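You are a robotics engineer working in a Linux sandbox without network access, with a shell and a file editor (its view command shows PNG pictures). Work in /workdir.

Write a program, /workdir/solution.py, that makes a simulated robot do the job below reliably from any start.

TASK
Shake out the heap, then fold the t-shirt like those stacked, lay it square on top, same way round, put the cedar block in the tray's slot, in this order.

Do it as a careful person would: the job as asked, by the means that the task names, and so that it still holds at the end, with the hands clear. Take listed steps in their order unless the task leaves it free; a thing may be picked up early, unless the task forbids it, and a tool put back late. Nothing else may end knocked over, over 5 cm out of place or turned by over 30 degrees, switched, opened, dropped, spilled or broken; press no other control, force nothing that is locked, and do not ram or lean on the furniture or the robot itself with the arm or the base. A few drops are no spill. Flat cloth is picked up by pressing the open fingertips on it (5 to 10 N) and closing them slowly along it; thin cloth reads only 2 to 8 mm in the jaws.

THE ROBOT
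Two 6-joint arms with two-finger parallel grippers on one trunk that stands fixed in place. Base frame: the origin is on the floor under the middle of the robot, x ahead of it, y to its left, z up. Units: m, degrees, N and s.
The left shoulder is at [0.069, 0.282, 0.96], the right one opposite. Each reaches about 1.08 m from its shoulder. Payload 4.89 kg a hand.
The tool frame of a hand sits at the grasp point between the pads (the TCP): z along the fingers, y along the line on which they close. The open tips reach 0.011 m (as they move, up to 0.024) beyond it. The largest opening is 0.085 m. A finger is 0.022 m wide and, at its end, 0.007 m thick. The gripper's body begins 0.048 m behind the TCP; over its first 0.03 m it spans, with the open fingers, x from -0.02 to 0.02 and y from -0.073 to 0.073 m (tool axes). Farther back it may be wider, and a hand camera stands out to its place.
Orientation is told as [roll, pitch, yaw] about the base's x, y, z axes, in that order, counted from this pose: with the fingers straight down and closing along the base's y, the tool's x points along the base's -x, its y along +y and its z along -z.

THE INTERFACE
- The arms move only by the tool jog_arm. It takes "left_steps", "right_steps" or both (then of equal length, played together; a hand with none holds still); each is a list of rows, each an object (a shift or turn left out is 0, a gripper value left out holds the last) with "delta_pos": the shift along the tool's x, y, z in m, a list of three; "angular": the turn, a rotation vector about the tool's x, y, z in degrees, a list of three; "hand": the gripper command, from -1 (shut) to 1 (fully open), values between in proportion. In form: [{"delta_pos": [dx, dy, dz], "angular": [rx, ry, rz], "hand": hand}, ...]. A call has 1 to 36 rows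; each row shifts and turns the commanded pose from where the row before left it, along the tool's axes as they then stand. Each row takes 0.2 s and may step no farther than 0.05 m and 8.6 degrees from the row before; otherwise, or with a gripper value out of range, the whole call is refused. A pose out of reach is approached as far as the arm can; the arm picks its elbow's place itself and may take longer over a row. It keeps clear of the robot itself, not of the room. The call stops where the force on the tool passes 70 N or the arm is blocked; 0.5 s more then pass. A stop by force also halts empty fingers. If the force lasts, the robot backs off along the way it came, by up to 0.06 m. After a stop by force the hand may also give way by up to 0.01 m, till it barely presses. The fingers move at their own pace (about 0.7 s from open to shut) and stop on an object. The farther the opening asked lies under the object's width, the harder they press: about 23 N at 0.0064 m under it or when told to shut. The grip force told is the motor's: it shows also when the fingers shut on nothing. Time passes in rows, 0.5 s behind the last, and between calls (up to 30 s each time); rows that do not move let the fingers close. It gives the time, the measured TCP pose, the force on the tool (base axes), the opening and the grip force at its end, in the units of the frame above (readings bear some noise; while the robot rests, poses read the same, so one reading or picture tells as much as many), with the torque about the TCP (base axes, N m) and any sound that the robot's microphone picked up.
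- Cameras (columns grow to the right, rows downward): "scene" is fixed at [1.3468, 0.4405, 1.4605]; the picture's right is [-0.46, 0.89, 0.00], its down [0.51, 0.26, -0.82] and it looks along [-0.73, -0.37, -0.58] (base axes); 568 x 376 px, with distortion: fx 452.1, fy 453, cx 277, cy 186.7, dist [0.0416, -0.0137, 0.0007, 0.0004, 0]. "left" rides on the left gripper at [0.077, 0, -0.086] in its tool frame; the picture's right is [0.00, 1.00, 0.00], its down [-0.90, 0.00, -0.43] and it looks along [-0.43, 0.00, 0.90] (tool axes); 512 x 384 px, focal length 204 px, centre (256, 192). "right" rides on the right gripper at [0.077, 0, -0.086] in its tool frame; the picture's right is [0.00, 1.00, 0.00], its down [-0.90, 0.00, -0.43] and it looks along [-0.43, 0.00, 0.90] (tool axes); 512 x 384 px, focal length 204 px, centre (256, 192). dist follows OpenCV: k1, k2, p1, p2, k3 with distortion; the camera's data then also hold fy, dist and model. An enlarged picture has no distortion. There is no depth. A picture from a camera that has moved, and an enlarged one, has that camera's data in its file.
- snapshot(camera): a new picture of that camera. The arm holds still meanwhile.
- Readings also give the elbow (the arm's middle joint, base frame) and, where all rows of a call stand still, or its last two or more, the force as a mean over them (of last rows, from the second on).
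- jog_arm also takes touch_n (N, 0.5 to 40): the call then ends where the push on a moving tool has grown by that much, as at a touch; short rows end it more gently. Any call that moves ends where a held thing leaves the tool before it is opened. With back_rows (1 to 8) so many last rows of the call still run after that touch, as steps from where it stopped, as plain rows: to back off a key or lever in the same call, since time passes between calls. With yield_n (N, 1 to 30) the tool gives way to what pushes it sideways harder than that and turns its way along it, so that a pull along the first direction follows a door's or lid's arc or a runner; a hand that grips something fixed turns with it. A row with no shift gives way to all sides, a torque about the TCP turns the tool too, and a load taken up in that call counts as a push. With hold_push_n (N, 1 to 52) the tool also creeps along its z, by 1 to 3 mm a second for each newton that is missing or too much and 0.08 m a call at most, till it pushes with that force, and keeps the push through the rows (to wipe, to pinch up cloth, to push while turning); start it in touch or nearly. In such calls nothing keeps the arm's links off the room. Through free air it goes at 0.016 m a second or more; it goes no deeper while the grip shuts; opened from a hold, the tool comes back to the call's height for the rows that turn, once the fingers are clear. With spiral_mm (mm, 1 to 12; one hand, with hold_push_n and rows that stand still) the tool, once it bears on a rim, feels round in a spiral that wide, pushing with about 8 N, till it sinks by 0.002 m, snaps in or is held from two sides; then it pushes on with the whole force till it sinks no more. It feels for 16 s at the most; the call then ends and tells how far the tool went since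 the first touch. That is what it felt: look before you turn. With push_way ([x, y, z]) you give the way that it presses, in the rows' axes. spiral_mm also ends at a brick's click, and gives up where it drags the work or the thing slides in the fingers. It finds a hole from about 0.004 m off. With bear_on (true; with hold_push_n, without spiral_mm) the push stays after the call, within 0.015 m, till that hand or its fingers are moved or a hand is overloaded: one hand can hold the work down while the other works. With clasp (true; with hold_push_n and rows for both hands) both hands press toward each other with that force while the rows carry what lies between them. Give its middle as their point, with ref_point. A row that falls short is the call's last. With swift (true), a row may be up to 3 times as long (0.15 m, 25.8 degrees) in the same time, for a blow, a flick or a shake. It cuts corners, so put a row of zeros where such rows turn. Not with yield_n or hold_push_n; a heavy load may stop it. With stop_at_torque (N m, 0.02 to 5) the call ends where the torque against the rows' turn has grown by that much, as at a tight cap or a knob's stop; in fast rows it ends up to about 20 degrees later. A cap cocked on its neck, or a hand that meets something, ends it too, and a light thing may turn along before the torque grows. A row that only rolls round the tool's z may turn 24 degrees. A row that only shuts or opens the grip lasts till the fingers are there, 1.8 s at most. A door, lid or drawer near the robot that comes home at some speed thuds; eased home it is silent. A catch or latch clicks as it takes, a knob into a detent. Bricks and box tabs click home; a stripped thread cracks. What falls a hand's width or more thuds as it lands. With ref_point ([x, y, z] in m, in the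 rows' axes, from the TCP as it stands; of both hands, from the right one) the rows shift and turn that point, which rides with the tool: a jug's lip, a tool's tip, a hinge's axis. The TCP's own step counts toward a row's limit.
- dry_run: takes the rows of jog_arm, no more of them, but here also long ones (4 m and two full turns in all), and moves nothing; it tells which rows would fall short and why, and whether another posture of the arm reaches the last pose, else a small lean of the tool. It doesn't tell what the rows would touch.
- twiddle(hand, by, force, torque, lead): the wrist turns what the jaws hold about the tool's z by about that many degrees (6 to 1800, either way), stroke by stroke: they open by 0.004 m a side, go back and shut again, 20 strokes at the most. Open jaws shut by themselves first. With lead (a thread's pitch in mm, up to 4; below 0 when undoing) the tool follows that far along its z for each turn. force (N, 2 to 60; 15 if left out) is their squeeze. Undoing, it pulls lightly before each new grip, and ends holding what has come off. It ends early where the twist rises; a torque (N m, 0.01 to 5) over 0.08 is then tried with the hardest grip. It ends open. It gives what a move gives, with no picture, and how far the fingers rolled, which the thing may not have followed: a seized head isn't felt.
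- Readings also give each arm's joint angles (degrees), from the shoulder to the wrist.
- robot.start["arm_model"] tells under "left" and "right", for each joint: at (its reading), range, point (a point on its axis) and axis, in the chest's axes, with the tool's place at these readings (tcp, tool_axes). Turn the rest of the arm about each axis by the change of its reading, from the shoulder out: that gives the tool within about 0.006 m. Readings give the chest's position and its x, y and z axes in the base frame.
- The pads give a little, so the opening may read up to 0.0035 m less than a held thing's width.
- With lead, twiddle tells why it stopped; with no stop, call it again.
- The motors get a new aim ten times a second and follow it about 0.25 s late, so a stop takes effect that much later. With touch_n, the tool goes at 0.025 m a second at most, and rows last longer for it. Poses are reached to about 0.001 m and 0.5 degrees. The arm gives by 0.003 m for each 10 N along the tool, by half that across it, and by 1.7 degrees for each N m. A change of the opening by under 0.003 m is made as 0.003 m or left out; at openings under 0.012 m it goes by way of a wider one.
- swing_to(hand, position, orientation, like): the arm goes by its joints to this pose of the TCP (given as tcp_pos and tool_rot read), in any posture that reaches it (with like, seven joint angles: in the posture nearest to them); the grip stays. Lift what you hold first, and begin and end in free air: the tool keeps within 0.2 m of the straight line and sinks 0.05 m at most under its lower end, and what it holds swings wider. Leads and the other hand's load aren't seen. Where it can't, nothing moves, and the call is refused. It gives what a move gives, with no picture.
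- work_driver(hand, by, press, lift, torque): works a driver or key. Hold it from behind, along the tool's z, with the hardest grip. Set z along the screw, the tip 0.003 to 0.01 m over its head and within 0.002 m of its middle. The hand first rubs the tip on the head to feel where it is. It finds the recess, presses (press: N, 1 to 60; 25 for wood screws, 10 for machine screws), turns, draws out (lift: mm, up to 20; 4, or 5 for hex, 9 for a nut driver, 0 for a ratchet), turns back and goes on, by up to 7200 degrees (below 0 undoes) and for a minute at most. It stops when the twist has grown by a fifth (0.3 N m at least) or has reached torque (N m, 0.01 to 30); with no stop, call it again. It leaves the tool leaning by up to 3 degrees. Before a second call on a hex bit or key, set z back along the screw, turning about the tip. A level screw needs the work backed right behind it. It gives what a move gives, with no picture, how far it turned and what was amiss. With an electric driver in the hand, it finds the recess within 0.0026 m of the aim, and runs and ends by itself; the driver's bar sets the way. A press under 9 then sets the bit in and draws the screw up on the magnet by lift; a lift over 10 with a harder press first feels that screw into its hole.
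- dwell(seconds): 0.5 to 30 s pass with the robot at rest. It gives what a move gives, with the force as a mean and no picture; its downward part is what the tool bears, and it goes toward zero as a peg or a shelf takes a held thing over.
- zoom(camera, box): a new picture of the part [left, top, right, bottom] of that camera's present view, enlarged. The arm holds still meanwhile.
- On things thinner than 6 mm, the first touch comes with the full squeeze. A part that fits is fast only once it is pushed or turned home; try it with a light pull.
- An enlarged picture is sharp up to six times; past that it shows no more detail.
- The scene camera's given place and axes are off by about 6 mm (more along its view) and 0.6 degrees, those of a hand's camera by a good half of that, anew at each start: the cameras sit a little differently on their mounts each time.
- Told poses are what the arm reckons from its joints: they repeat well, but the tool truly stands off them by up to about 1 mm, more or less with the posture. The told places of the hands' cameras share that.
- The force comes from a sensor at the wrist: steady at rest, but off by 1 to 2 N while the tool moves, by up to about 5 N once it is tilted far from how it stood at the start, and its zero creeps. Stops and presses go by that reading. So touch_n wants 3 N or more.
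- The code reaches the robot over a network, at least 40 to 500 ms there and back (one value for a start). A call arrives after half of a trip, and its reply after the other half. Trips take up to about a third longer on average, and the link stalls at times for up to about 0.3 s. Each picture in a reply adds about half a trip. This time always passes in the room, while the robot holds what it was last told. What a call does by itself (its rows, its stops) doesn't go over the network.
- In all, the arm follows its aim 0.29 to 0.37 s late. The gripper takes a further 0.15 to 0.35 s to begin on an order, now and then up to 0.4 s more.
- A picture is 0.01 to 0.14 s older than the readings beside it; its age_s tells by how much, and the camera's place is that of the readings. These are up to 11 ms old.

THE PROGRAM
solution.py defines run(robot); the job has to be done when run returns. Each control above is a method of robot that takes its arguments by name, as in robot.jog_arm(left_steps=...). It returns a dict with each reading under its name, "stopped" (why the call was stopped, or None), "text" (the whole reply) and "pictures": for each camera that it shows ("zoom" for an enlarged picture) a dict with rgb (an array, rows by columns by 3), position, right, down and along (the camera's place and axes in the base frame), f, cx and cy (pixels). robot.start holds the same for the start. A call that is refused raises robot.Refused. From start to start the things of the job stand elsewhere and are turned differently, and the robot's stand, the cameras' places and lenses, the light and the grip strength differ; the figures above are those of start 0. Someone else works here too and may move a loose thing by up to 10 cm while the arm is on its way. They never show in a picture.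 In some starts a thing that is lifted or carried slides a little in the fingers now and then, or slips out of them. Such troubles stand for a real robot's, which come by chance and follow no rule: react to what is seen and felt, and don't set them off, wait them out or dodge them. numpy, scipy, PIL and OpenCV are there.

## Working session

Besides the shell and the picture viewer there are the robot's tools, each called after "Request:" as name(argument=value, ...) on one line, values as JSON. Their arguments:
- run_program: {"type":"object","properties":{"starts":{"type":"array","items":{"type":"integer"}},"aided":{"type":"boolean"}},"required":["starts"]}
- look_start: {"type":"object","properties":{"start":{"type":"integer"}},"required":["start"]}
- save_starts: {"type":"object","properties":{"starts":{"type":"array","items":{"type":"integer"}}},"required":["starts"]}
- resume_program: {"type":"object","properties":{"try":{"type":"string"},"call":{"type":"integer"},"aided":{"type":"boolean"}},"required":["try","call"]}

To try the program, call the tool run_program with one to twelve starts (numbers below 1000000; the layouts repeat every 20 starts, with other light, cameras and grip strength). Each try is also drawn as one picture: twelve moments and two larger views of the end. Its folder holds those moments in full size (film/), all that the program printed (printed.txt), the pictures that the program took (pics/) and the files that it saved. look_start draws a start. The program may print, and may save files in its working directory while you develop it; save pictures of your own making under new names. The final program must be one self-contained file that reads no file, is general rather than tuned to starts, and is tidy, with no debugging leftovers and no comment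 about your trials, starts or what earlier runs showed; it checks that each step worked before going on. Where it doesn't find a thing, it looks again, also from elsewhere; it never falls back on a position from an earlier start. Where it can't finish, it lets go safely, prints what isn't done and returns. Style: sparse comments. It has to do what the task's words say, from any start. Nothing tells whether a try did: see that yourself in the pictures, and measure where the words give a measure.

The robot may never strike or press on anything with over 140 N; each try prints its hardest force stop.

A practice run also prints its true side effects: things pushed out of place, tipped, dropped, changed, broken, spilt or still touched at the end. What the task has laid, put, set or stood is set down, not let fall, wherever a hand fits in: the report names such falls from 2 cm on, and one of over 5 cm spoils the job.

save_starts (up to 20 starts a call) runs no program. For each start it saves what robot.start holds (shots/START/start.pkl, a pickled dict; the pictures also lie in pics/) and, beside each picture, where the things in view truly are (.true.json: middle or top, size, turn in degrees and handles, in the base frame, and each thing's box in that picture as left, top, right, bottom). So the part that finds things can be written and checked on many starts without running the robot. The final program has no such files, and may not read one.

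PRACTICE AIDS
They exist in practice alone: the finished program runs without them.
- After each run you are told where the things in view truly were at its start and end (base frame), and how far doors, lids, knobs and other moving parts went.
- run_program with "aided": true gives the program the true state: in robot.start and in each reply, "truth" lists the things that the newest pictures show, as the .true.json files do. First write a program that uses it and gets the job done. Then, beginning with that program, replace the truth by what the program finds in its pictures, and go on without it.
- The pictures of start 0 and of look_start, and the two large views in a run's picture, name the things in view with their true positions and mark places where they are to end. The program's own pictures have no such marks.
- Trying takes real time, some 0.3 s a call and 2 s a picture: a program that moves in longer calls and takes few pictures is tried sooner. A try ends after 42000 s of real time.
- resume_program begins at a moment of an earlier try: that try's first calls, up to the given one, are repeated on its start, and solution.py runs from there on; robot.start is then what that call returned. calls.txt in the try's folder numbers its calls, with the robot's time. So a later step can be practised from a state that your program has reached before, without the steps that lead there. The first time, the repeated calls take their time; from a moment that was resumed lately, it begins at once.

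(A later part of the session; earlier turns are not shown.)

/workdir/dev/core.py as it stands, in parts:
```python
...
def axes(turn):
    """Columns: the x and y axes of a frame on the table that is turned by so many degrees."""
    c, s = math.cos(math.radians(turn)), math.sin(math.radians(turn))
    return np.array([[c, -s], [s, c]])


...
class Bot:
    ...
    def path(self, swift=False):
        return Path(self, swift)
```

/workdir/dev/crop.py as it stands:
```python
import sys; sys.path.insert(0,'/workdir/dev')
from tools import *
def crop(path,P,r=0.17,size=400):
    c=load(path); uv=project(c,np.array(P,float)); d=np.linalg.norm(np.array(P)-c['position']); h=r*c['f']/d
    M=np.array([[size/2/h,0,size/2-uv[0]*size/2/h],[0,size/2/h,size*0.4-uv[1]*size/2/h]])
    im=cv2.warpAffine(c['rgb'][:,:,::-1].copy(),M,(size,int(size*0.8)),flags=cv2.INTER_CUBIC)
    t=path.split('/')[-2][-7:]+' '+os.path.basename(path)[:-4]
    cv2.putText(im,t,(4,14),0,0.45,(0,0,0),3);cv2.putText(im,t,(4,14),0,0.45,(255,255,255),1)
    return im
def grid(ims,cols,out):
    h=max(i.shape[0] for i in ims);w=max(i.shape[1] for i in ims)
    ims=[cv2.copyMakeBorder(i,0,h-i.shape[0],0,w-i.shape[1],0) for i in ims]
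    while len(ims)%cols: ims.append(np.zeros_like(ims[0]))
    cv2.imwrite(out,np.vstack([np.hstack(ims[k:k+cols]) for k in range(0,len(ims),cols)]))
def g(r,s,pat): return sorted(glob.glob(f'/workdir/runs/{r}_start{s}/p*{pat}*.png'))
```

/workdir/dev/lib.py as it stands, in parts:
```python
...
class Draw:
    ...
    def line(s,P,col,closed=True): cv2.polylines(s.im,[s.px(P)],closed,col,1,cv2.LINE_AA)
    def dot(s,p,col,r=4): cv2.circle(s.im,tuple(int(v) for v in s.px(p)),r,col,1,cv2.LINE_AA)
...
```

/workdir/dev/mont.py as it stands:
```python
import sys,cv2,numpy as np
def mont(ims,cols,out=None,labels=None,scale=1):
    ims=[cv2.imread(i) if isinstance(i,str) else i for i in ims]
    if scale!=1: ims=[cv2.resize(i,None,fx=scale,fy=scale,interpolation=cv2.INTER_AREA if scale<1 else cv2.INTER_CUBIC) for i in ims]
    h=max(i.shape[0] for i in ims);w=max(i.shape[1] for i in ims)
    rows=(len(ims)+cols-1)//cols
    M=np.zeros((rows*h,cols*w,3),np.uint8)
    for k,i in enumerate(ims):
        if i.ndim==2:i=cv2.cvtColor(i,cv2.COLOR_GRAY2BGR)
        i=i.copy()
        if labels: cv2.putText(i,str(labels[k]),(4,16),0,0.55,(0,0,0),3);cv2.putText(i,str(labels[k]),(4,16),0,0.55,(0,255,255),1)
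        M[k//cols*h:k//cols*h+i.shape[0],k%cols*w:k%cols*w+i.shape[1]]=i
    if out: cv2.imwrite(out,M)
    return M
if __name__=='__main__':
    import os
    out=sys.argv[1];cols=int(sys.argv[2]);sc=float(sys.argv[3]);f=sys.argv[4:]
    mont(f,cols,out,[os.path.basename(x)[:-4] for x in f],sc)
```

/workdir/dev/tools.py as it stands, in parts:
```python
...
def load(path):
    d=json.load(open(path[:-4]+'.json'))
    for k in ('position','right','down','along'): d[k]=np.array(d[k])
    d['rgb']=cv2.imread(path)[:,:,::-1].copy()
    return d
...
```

View /workdir/pics/m2.png

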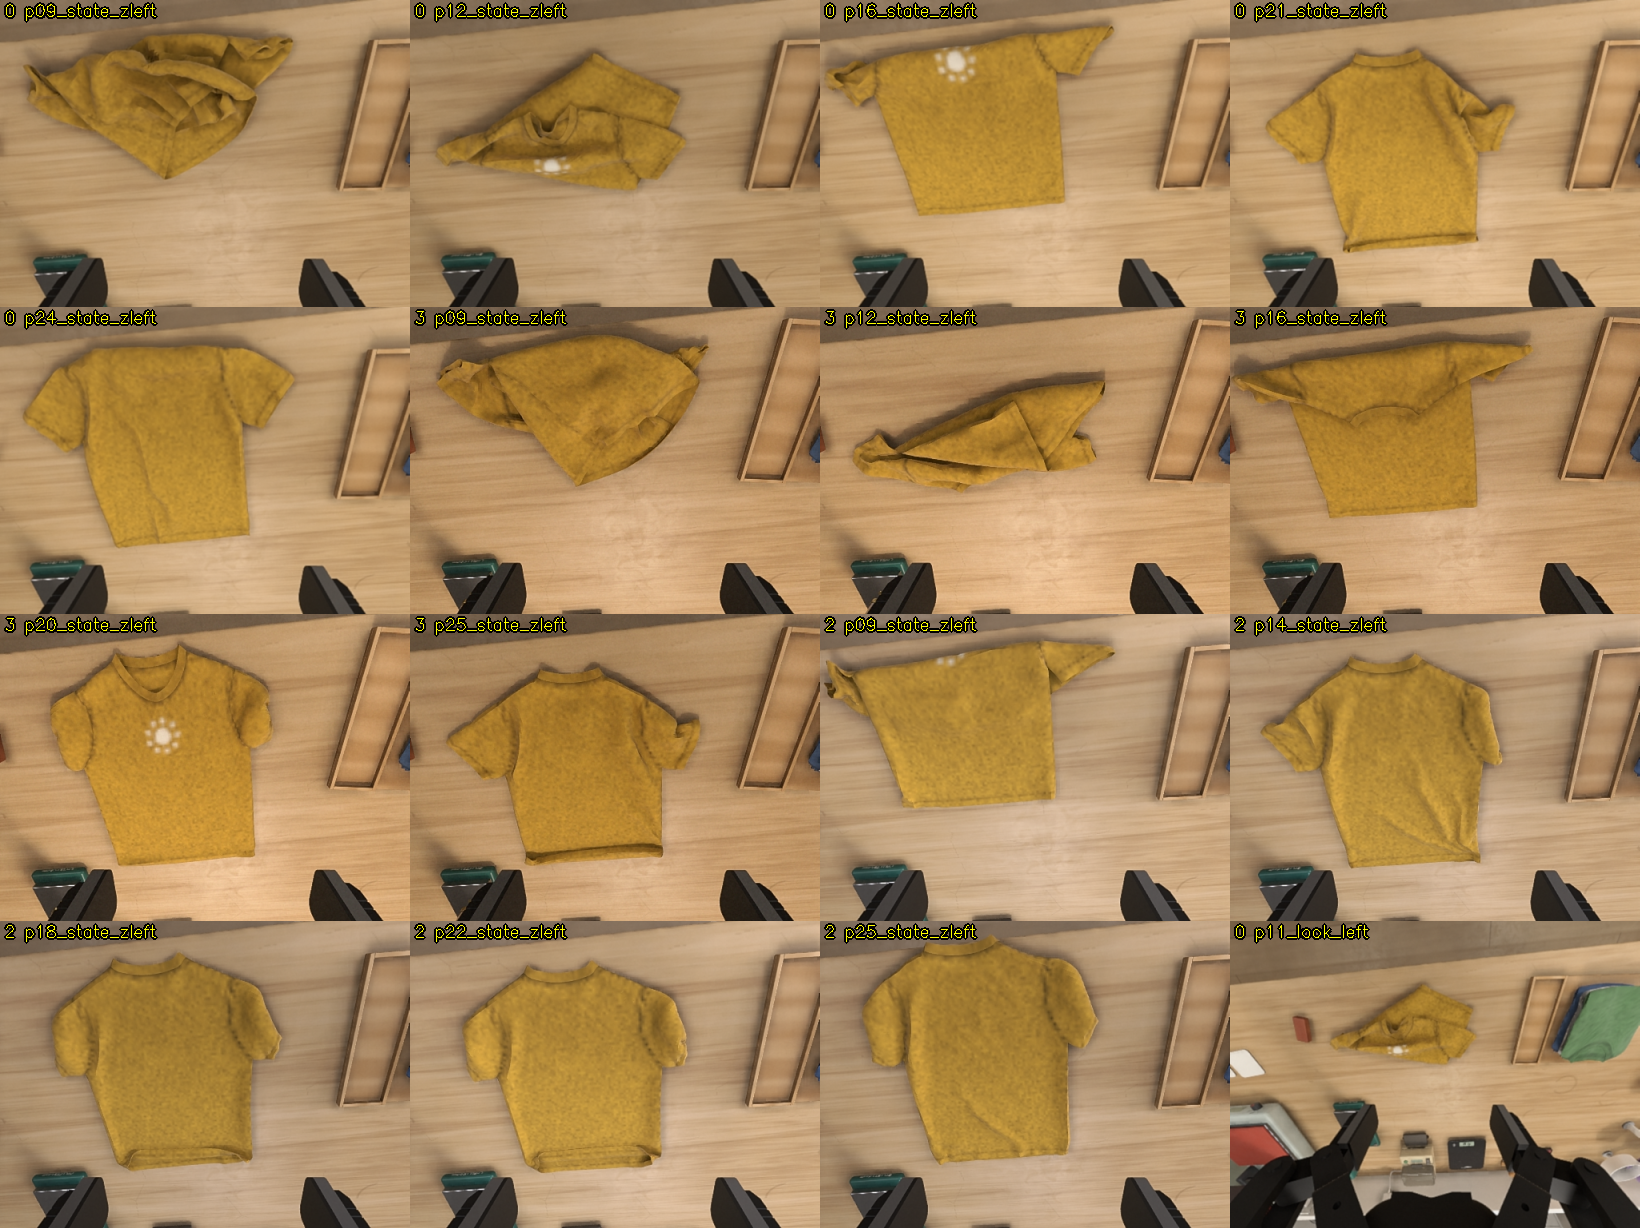

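```bash
cd /workdir; for s in 7 8; do echo == $s; awk '/^STATE/{n++} n>=4' runs/010_start$s/log.txt | grep -v "pic p" | sed -e 's/F\[[^]]*\]//g' | cut -c1-200 ; done | head -150
```

```text
== 7
STATE misfit 5.527 area 0.112 flat True origin [0.619, 0.056] d [0.999, -0.034] front False sh True hem True off [0.002, 0.003, 0.045]
#54 jog_arm n=8 t=124.3 real=14  {'swift': True} | l [0.972, 0.18, 0.884] [0, -25, -2]  g0.0325 | r [0.736, 0.222, 0.886] [0, -30, -2]  g0.0325
#55 jog_arm n=9 t=126.8 real=53   | l [0.971, 0.165, 0.879] [0, -26, -2]  g0.0021 | r [0.736, 0.206, 0.879] [0, -30, -2]  g0.0029
     T [[1.012, 0.169, 0.857], [1.001, -0.093, 0.852], [0.733, -0.107, 0.851], [0.736, 0.2, 0.85]] [0.635, 0.057, 0.853] 0.9 0.88
#56 jog_arm n=9 t=129.4 real=58   | l [0.968, 0.08, 0.888] [0, -26, -2]  g0.0021 | r [0.728, 0.072, 0.887] [49, -20, -25]  g0.0029
     T [[1.003, 0.088, 0.878], [1.001, -0.093, 0.852], [0.733, -0.107, 0.851], [0.728, 0.105, 0.862]] [0.636, 0.059, 0.854] 0.73 0.899
#58 jog_arm n=11 t=133.1 real=50  {'swift': True} | l [0.721, 0.118, 1.251] [0, -5, -5]  g0.0851 | r [0.601, -0.25, 1.181] [0, -10, 20]  g0.0851
     T [[1.0, 0.073, 0.885], [1.001, -0.093, 0.852], [0.733, -0.107, 0.851], [0.728, 0.1, 0.865]] [0.636, 0.059, 0.854] 0.73 0.886
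FOLD1 4.03 [0.623, 0.063] [0.998, -0.058]
#61 jog_arm n=8 t=136.3 real=18  {'swift': True} | l [0.721, -0.122, 0.882] [0, -20, -4]  g0.0319 | r [0.972, -0.094, 0.881] [0, -35, 42]  g0.0325
     T [[1.0, 0.073, 0.885], [1.001, -0.093, 0.852], [0.732, -0.107, 0.851], [0.728, 0.1, 0.865]] [0.636, 0.059, 0.853] 0.73 0.886
#62 jog_arm n=9 t=139.5 real=71   | l [0.722, -0.106, 0.88] [0, -20, -3]  g0.0040 | r [0.962, -0.082, 0.877] [0, -35, 42]  g0.0025
     T [[1.0, 0.073, 0.885], [0.981, -0.077, 0.859], [0.733, -0.105, 0.85], [0.728, 0.1, 0.864]] [0.636, 0.058, 0.853] 0.71 0.886
#63 jog_arm n=9 t=142.0 real=68   | l [0.735, 0.049, 0.893] [-47, -14, 11]  g0.0036 | r [0.967, -0.005, 0.885] [0, -35, 42]  g0.0025
     T [[1.001, 0.073, 0.885], [0.987, 0.0, 0.868], [0.743, 0.018, 0.874], [0.728, 0.1, 0.864]] [0.637, 0.059, 0.852] 0.51 0.9
#65 jog_arm n=12 t=145.5 real=43  {'swift': True} | l [0.719, 0.12, 1.25] [0, -5, -5]  g0.0851 | r [0.601, -0.251, 1.181] [0, -10, 20]  g0.0851
     T [[1.001, 0.073, 0.885], [0.993, 0.027, 0.872], [0.74, 0.025, 0.874], [0.728, 0.104, 0.865]] [0.637, 0.059, 0.852] 0.51 0.889
FOLD2 [0.826, 0.051] [0.377, 0.165] -3.5
#68 jog_arm n=8 t=148.2 real=12  {'swift': True} | l [1.006, 0.115, 0.881] [0, -40, -62]  g0.0401 | r [0.992, -0.026, 0.882] [0, -40, 42]  g0.0405
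     T [[1.0, 0.079, 0.883], [0.993, 0.026, 0.872], [0.74, 0.025, 0.874], [0.728, 0.104, 0.865]] [0.637, 0.059, 0.852] 0.51 0.889
#69 jog_arm n=9 t=150.8 real=49   | l [0.989, 0.107, 0.88] [0, -40, -63]  g0.0021 | r [0.979, -0.012, 0.878] [0, -40, 43]  g0.0029
     T [[1.007, 0.076, 0.876], [0.998, 0.023, 0.871], [0.742, 0.025, 0.874], [0.729, 0.103, 0.865]] [0.638, 0.058, 0.852] 0.51 0.889
#70 jog_arm n=18 t=155.1 real=119   | l [0.641, 0.121, 0.902] [43, -21, -112]  g0.0021 | r [0.638, 0.005, 0.904] [-43, -21, 106]  g0.0029
     T [[0.642, 0.097, 0.886], [0.64, 0.031, 0.873], [0.741, 0.025, 0.872], [0.729, 0.104, 0.862]] [0.639, 0.058, 0.852] 0.26 0.901
#72 jog_arm n=13 t=158.7 real=46  {'swift': True} | l [0.721, 0.119, 1.251] [0, -5, -5]  g0.0851 | r [0.599, -0.25, 1.18] [0, -10, 20]  g0.0851
     T [[0.632, 0.1, 0.858], [0.633, 0.022, 0.86], [0.741, 0.025, 0.872], [0.729, 0.104, 0.863]] [0.638, 0.057, 0.852] 0.26 0.895
FOLD3 [0.729, 0.054] [0.189, 0.177] -5.0 -2.779
#75 jog_arm n=4 t=161.4 real=6  {'swift': True} | l [0.792, 0.494, 1.148] [0, 0, 0]  g0.0851
#77 jog_arm n=6 t=164.6 real=8  {'swift': True} | l [0.77, 0.358, 0.904] [0, 0, -2]  g0.0279
#78 jog_arm n=5 t=166.3 real=6  {'touch_n': 6} | l [0.77, 0.359, 0.883] [0, 0, -2]  g0.0279
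#79 jog_arm n=1 t=167.8 real=9   | l [0.77, 0.358, 0.883] [0, 0, -2]  g0.0061
#80 jog_arm n=14 t=171.3 real=33   | l [0.734, 0.176, 0.883] [0, 0, -2]  g0.0061
#81 jog_arm n=5 t=173.7 real=11   | l [0.734, 0.176, 1.044] [0, 0, -2]  g0.0220
#82 jog_arm n=2 t=175.4 real=7  {'swift': True} | l [0.756, 0.313, 1.15] [0, 0, 0]  g0.0847
TRAY [-0.035, -0.183] ([0.737, 0.363], -2.0) ([0.733, 0.213], -2.5)
#84 jog_arm n=3 t=177.1 real=6  {'swift': True} | l [0.72, 0.119, 1.251] [0, -5, -5]  g0.0847 | r [0.6, -0.25, 1.18] [0, -10, 20]  g0.0851
#86 jog_arm n=8 t=179.8 real=41  {'swift': True} | l [0.815, 0.12, 0.884] [0, -25, -92]  g0.0452 | r [0.808, -0.013, 0.883] [0, -25, 87]  g0.0452
     T [[0.633, 0.101, 0.858], [0.635, 0.021, 0.864], [0.741, 0.026, 0.871], [0.73, 0.104, 0.863]] [0.639, 0.058, 0.852] 0.27 0.901
#87 jog_arm n=9 t=182.3 real=129   | l [0.795, 0.121, 0.883] [0, -25, -93]  g0.0061 | r [0.787, -0.013, 0.882] [0, -25, 88]  g0.0047
     T [[0.635, 0.102, 0.856], [0.637, 0.019, 0.864], [0.741, 0.026, 0.872], [0.73, 0.104, 0.863]] [0.641, 0.058, 0.852] 0.25 0.897
#88 jog_arm n=22 t=187.5 real=261  {'swift': True} | l [0.64, 0.433, 0.952] [48, -17, -110]  g0.0044 | r [0.636, 0.301, 0.951] [-48, -17, 106]  g0.0044
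     T [[0.825, 0.407, 0.931], [0.81, 0.271, 0.92], [0.736, 0.324, 0.924], [0.762, 0.404, 0.933]] [0.827, 0.35, 0.922] 0.28 0.953
#90 jog_arm n=14 t=193.1 real=62  {'swift': True} | l [0.723, 0.12, 1.249] [0, -4, -5]  g0.0851 | r [0.601, -0.25, 1.18] [0, -10, 20]  g0.0851
     T [[0.826, 0.407, 0.93], [0.811, 0.27, 0.92], [0.736, 0.324, 0.924], [0.762, 0.404, 0.933]] [0.829, 0.35, 0.922] 0.28 0.953
#91 jog_arm n=3 t=194.6 real=5  {'swift': True} | l [0.757, 0.363, 1.15] [0, 0, 0]  g0.0851
STACKED [0.737, 0.361] [0.188, 0.183] -3.5 ([0.737, 0.363], -2.0)
== 8
STATE misfit 5.946 area 0.114 flat True origin [0.615, 0.055] d [1.0, -0.012] front False sh True hem True off [0.006, 0.005, 0.041]
#54 jog_arm n=8 t=133.5 real=13  {'swift': True} | l [0.962, 0.187, 0.881] [0, -25, -1]  g0.0320 | r [0.708, 0.226, 0.88] [0, -25, 0]  g0.0316
#55 jog_arm n=9 t=136.2 real=56   | l [0.962, 0.171, 0.878] [0, -25, -1]  g0.0020 | r [0.707, 0.212, 0.878] [0, -25, 0]  g0.0048
     T [[0.993, 0.171, 0.853], [1.002, -0.08, 0.863], [0.737, -0.122, 0.851], [0.723, 0.212, 0.851]] [0.634, 0.055, 0.852] 0.92 0.884
#56 jog_arm n=9 t=139.0 real=55   | l [0.962, 0.088, 0.885] [0, -25, -1]  g0.0020 | r [0.71, 0.072, 0.886] [38, -20, -15]  g0.0048
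     T [[1.005, 0.097, 0.868], [1.002, -0.081, 0.863], [0.737, -0.122, 0.851], [0.726, 0.102, 0.857]] [0.634, 0.055, 0.852] 0.75 0.887
#58 jog_arm n=11 t=143.0 real=43  {'swift': True} | l [0.72, 0.12, 1.249] [0, -5, -5]  g0.0852 | r [0.6, -0.249, 1.18] [0, -10, 20]  g0.0852
     T [[1.005, 0.097, 0.87], [1.002, -0.081, 0.863], [0.737, -0.122, 0.851], [0.725, 0.094, 0.867]] [0.633, 0.053, 0.852] 0.74 0.89
FOLD1 4.211 [0.618, 0.059] [0.999, -0.034]
#61 jog_arm n=8 t=146.6 real=17  {'swift': True} | l [0.706, -0.119, 0.883] [0, -25, -2]  g0.0325 | r [0.968, -0.089, 0.882] [0, -30, 28]  g0.0316
     T [[1.005, 0.097, 0.87], [1.002, -0.081, 0.863], [0.74, -0.124, 0.851], [0.725, 0.094, 0.867]] [0.633, 0.053, 0.852] 0.75 0.89
#62 jog_arm n=9 t=149.3 real=58   | l [0.707, -0.103, 0.878] [0, -25, -2]  g0.0041 | r [0.961, -0.076, 0.878] [-1, -30, 28]  g0.0036
     T [[1.005, 0.097, 0.87], [0.993, -0.077, 0.86], [0.735, -0.118, 0.851], [0.725, 0.093, 0.867]] [0.634, 0.051, 0.852] 0.73 0.89
#63 jog_arm n=9 t=151.9 real=57   | l [0.712, 0.037, 0.897] [-38, -20, 13]  g0.0041 | r [0.962, -0.001, 0.886] [0, -30, 28]  g0.0036
     T [[1.005, 0.098, 0.87], [0.991, -0.007, 0.872], [0.739, 0.009, 0.88], [0.725, 0.093, 0.867]] [0.635, 0.051, 0.852] 0.52 0.898
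#65 jog_arm n=12 t=156.4 real=51  {'swift': True} | l [0.72, 0.12, 1.25] [0, -5, -5]  g0.0852 | r [0.602, -0.248, 1.181] [0, -10, 20]  g0.0848
     T [[1.006, 0.101, 0.87], [1.003, 0.031, 0.871], [0.737, 0.023, 0.874], [0.724, 0.102, 0.861]] [0.635, 0.05, 0.852] 0.51 0.889
FOLD2 [0.824, 0.057] [0.382, 0.168] 0.5
#68 jog_arm n=8 t=160.5 real=28  {'swift': True} | l [1.002, 0.134, 0.883] [0, -35, -58]  g0.0399 | r [0.994, -0.014, 0.881] [0, -40, 47]  g0.0405
     T [[1.007, 0.101, 0.869], [1.002, 0.03, 0.871], [0.737, 0.023, 0.874], [0.724, 0.102, 0.861]] [0.635, 0.05, 0.852] 0.51 0.888
#69 jog_arm n=9 t=163.2 real=53   | l [0.985, 0.125, 0.88] [0, -35, -58]  g0.0041 | r [0.98, -0.0, 0.879] [0, -40, 47]  g0.0048
     T [[0.999, 0.095, 0.873], [1.007, 0.034, 0.868], [0.74, 0.024, 0.874], [0.726, 0.103, 0.861]] [0.638, 0.051, 0.852] 0.5 0.888
#70 jog_arm n=18 t=167.6 real=127   | l [0.626, 0.111, 0.9] [43, -21, -107]  g0.0027 | r [0.635, -0.012, 0.901] [-43, -21, 111]  g0.0044
     T [[0.628, 0.082, 0.886], [0.628, 0.018, 0.87], [0.739, 0.025, 0.874], [0.725, 0.103, 0.86]] [0.638, 0.051, 0.852] 0.26 0.897
#72 jog_arm n=13 t=171.6 real=98  {'swift': True} | l [0.721, 0.122, 1.248] [0, -5, -5]  g0.0852 | r [0.601, -0.25, 1.18] [0, -10, 20]  g0.0848
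     T [[0.613, 0.092, 0.852], [0.62, 0.016, 0.853], [0.74, 0.025, 0.874], [0.725, 0.103, 0.86]] [0.638, 0.051, 0.852] 0.28 0.889
FOLD3 [0.711, 0.048] [0.199, 0.18] 1.0 2.077
#75 jog_arm n=4 t=174.1 real=7  {'swift': True} | l [0.789, 0.467, 1.15] [0, 0, 0]  g0.0852
#77 jog_arm n=6 t=176.7 real=9  {'swift': True} | l [0.755, 0.329, 0.903] [0, 0, -6]  g0.0281
#78 jog_arm n=5 t=178.6 real=9  {'touch_n': 6} | l [0.755, 0.329, 0.882] [0, 0, -6]  g0.0281
#79 jog_arm n=1 t=180.2 real=10   | l [0.755, 0.328, 0.882] [0, 0, -6]  g0.0060
#80 jog_arm n=12 t=183.4 real=27   | l [0.72, 0.176, 0.882] [0, 0, -6]  g0.0060
#81 jog_arm n=5 t=185.7 real=12   | l [0.718, 0.177, 1.043] [0, 0, -6]  g0.0219
#82 jog_arm n=2 t=187.6 real=8  {'swift': True} | l [0.757, 0.314, 1.148] [0, 0, 0]  g0.0848
TRAY [-0.035, -0.153] ([0.735, 0.366], -6.0) ([0.722, 0.214], -6.0)
#84 jog_arm n=3 t=190.3 real=11  {'swift': True} | l [0.721, 0.121, 1.249] [0, -5, -5]  g0.0848 | r [0.6, -0.25, 1.18] [0, -10, 20]  g0.0848
#86 jog_arm n=8 t=193.2 real=34  {'swift': True} | l [0.798, 0.122, 0.883] [0, -25, -88]  g0.0449 | r [0.802, -0.014, 0.882] [0, -25, 92]  g0.0452
     T [[0.614, 0.094, 0.852], [0.621, 0.014, 0.854], [0.741, 0.026, 0.873], [0.725, 0.103, 0.859]] [0.639, 0.051, 0.852] 0.29 0.887
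#87 jog_arm n=9 t=195.8 real=160   | l [0.777, 0.122, 0.883] [0, -25, -88]  g0.0088 | r [0.781, -0.015, 0.883] [0, -25, 92]  g0.0068
     T [[0.614, 0.095, 0.852], [0.62, 0.014, 0.854], [0.739, 0.026, 0.873], [0.723, 0.102, 0.859]] [0.639, 0.052, 0.852] 0.26 0.886
#88 jog_arm n=27 t=203.0 real=205  {'swift': True} | l [0.834, 0.422, 1.109] [64, -12, -119]  g0.0071 | r [0.821, 0.288, 1.11] [-64, -12, 106]  g0.0056
     T [[0.867, 0.416, 0.919], [0.857, 0.279, 0.917], [0.841, 0.325, 1.017], [0.875, 0.401, 1.032]] [0.887, 0.356, 0.939] 0.1 1.111
#90 jog_arm n=10 t=207.1 real=134   | l [0.645, 0.443, 0.957] [48, -17, -114]  g0.0071 | r [0.632, 0.306, 0.956] [-48, -17, 102]  g0.0056
     T [[0.83, 0.427, 0.925], [0.815, 0.272, 0.928], [0.733, 0.337, 0.923], [0.728, 0.417, 0.939]] [0.816, 0.365, 0.926] 0.29 0.953
#92 jog_arm n=14 t=212.9 real=72  {'swift': True} | l [0.72, 0.119, 1.249] [0, -5, -5]  g0.0852 | r [0.6, -0.25, 1.18] [0, -10, 20]  g0.0852
     T [[0.83, 0.427, 0.925], [0.815, 0.272, 0.928], [0.733, 0.337, 0.923], [0.729, 0.417, 0.939]] [0.816, 0.364, 0.925] 0.3 0.953
#93 jog_arm n=3 t=215.2 real=8  {'swift': True} | l [0.756, 0.365, 1.15] [0, 0, 0]  g0.0852
STACKED [0.726, 0.361] [0.191, 0.193] -5.0 ([0.735, 0.366], -6.0)
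```

```bash
cd /workdir; cat dev/lib.py dev/tools.py | head -80; grep "pic p" runs/010_start0/log.txt | head -20
```

```text
import sys,time; sys.path.insert(0,'/workdir/dev')
from tools import *
exec(open('/workdir/dev/core.py').read()+open('/workdir/dev/see.py').read())
np.set_printoptions(precision=3,suppress=True,linewidth=170)
YEL=vec(0.085,-0.62)
class Draw:
    def __init__(s,c,z=0.855,x0=0.53,x1=1.1,y0=-0.3,y1=0.42,res=0.0015):
        s.im=ortho(c,z,x0,x1,y0,y1,res); s.k=(x1,y1,res)
    def px(s,p): x1,y1,r=s.k; p=np.asarray(p); return np.round(np.stack([(y1-p[...,1])/r,(x1-p[...,0])/r],-1)).astype(np.int32)
    def line(s,P,col,closed=True): cv2.polylines(s.im,[s.px(P)],closed,col,1,cv2.LINE_AA)
    def dot(s,p,col,r=4): cv2.circle(s.im,tuple(int(v) for v in s.px(p)),r,col,1,cv2.LINE_AA)
    def text(s,t,k=0): cv2.putText(s.im,t,(30,30+16*k),0,0.5,(0,0,0),3);cv2.putText(s.im,t,(30,30+16*k),0,0.5,(255,255,255),1)
    def lie(s,L):
        O=L.tee.OUTLINE; P=np.vstack([np.linspace(a,b,10) for a,b in zip(O,np.roll(O,-1,0))]); s.line(L.place(P),(255,0,0))
        for o in ((0.04,0.12),(0.04,-0.12),(0.385,0.141),(0.385,-0.141)): s.dot(L.place(o),(0,160,0) if L.free(np.array([o])) else (0,0,255),6)
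import json,pickle,glob,os,sys
import numpy as np,cv2
from scipy.spatial.transform import Rotation as Rot
sys.path.insert(0,'/workdir/dev')
from mont import mont
R0=np.diag([-1.,1,-1])
def rpy(r=0,p=0,y=0): return Rot.from_euler('xyz',[r,p,y],degrees=True).as_matrix()@R0
def load(path):
    d=json.load(open(path[:-4]+'.json'))
    for k in ('position','right','down','along'): d[k]=np.array(d[k])
    d['rgb']=cv2.imread(path)[:,:,::-1].copy()
    return d
def project(c,P):
    Q=np.asarray(P,float)-c['position']
    z=Q@c['along'];x=Q@c['right']/z;y=Q@c['down']/z
    if c.get('dist') is not None:
        k1,k2,p1,p2,k3=c['dist'];r2=x*x+y*y;g=1+k1*r2+k2*r2**2+k3*r2**3
        x,y=x*g+2*p1*x*y+p2*(r2+2*x*x),y*g+p1*(r2+2*y*y)+2*p2*x*y
    return np.stack([c['cx']+c['f']*x,c['cy']+c.get('fy',c['f'])*y],-1)
def ortho(c,z=0.85,x0=0.5,x1=1.25,y0=-0.45,y1=0.75,res=0.001,grid=True):
    X,Y=np.meshgrid(np.arange(x1,x0,-res),np.arange(y1,y0,-res),indexing='ij')
    uv=project(c,np.stack([X,Y,np.full_like(X,z)],-1)).astype(np.float32)
    im=cv2.remap(c['rgb'],uv[...,0]-0.5,uv[...,1]-0.5,cv2.INTER_LINEAR)[:,:,::-1].copy()
    if grid:
        for x in np.arange(np.ceil(x0*10)/10,x1,0.1):
            v=int(round((x1-x)/res));im[v:v+1,::4]=(255,0,0);cv2.putText(im,'%.1f'%x,(2,v-2),0,0.4,(255,0,0),1)
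        for y in np.arange(np.ceil(y0*10)/10,y1,0.1):
            u=int(round((y1-y)/res));im[::4,u:u+1]=(255,0,0);cv2.putText(im,'%.1f'%y,(u+2,im.shape[0]-4),0,0.4,(255,0,0),1)
    return im
M=pickle.load(open('/workdir/shots/0/start.pkl','rb'))['arm_model']
class Arm:
    def __init__(s,h):
        m=M[h];k=[0,1,3,4,5,6]
        s.at=np.array(m['at'])[k];s.rng=np.array(m['range'])[k];s.pt=np.array(m['point'])[k]+[0,0,0.96];s.ax=np.array(m['axis'])[k]
        s.ax/=np.linalg.norm(s.ax,axis=1)[:,None]
        s.tcp=np.array(m['tcp'])+[0,0,0.96];s.R=np.array(m['tool_axes']).T
    def fk(s,q):
        R=np.eye(3);t=np.zeros(3);pts=[];axs=[]
        for i in range(6):
            p=R@s.pt[i]+t;a=R@s.ax[i];pts.append(p);axs.append(a)
            D=Rot.from_rotvec(a*np.radians(q[i]-s.at[i])).as_matrix()
            R=D@R;t=D@(t-p)+p
        return R@s.tcp+t,R@s.R,np.array(pts),np.array(axs)
    def ik(s,p,R,q=None,it=60):
        q=(s.at if q is None else np.array(q,float)).copy()
        for _ in range(it):
            p0,R1,pts,axs=s.fk(q)
            e=np.r_[p-p0,0.3*Rot.from_matrix(R@R1.T).as_rotvec()]
            if np.linalg.norm(e)<1e-4:break
            J=np.r_[np.cross(axs,p0-pts).T,0.3*axs.T]
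            d=np.degrees(J.T@np.linalg.solve(J@J.T+1e-4*np.eye(6),e))
            d*=min(1,12/np.abs(d).max())
            q=np.clip(q+d,s.rng[:,0],s.rng[:,1])
        return q,np.linalg.norm(e)
   #2 pic p01_look_left
   #3 pic p02_look_right
   #8 pic p03_look_left
   #13 pic p04_look_left
   #15 pic p05_look_left
   #16 pic p06_state_zleft
   #24 pic p07_hang_scene
   #28 pic p08_look_left
   #29 pic p09_state_zleft
   #35 pic p10_look_left
   #43 pic p11_look_left
   #44 pic p12_state_zleft
   #50 pic p13_look_left
   #56 pic p14_hang_scene
   #60 pic p15_look_left
   #61 pic p16_state_zleft
   #66 pic p17_look_left
   #72 pic p18_hang_scene
   #74 pic p19_ahead_scene
   #77 pic p20_look_left
```

```bash
cd /workdir; python3 - <<'E'
import sys; sys.path.insert(0,'dev')
from lib import *
from crop import g, grid, crop
ims=[]
for r,s,c,t in (('010',7,(0.738,0.364),-2),('010',8,(0.739,0.364),-6)):
    f=g(r,s,'look_left')[-1]; pic=load(f); print(pic['truth'])
    d=Draw(pic,0.93,c[0]-0.16,c[0]+0.16,c[1]-0.16,c[1]+0.16,0.0007)
    d.line(np.array(c)+np.array([(1,1),(1,-1),(-1,-1),(-1,1)])*(0.0995,0.09)@axes(t).T,(255,0,0))
    d.line(np.array(pic['truth']['corners'])[:,:2],(0,0,255))
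    for p in pic['truth']['own_corners']+[pic['truth']['neck']]: d.dot(p[:2],(0,0,255))
    ims.append(d.im)
    ims.append(crop(g(r,s,'stacked_scene')[0],(c[0],c[1],0.92),0.17,560))
    ims.append(crop(g(r,s,'pilelaid')[0],(c[0],c[1],0.92),0.2,560))
ims.append(crop(g('010',8,'pilehang')[0],(0.8,0.36,1.0),0.2,560))
ims.append(cv2.imread(g('010',0,'p10_look'[1:])[0]) if 0 else cv2.imread('runs/010_start0/p10_look_left.png'))
ims.append(cv2.imread('runs/010_start0/p07_hang_scene.png'))
grid(ims,3,'pics/m3.png')
E
```

```text
{'name': 'yellow t-shirt', 'centre': [0.733, 0.36, 0.933], 'corners': [[0.647, 0.281, 0.937], [0.823, 0.273, 0.933], [0.825, 0.445, 0.942], [0.651, 0.444, 0.933]], 'top_z': 0.953, 'own_corners': [[0.826, 0.407, 0.93], [0.811, 0.27, 0.92], [0.736, 0.324, 0.924], [0.762, 0.404, 0.933]], 'lies_open': 0.28, 'neck': [0.829, 0.35, 0.922]}
{'name': 'yellow t-shirt', 'centre': [0.723, 0.368, 0.932], 'corners': [[0.638, 0.294, 0.934], [0.804, 0.253, 0.928], [0.825, 0.448, 0.917], [0.65, 0.457, 0.94]], 'top_z': 0.953, 'own_corners': [[0.83, 0.427, 0.925], [0.815, 0.272, 0.928], [0.733, 0.337, 0.923], [0.729, 0.417, 0.939]], 'lies_open': 0.3, 'neck': [0.816, 0.364, 0.925]}
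```

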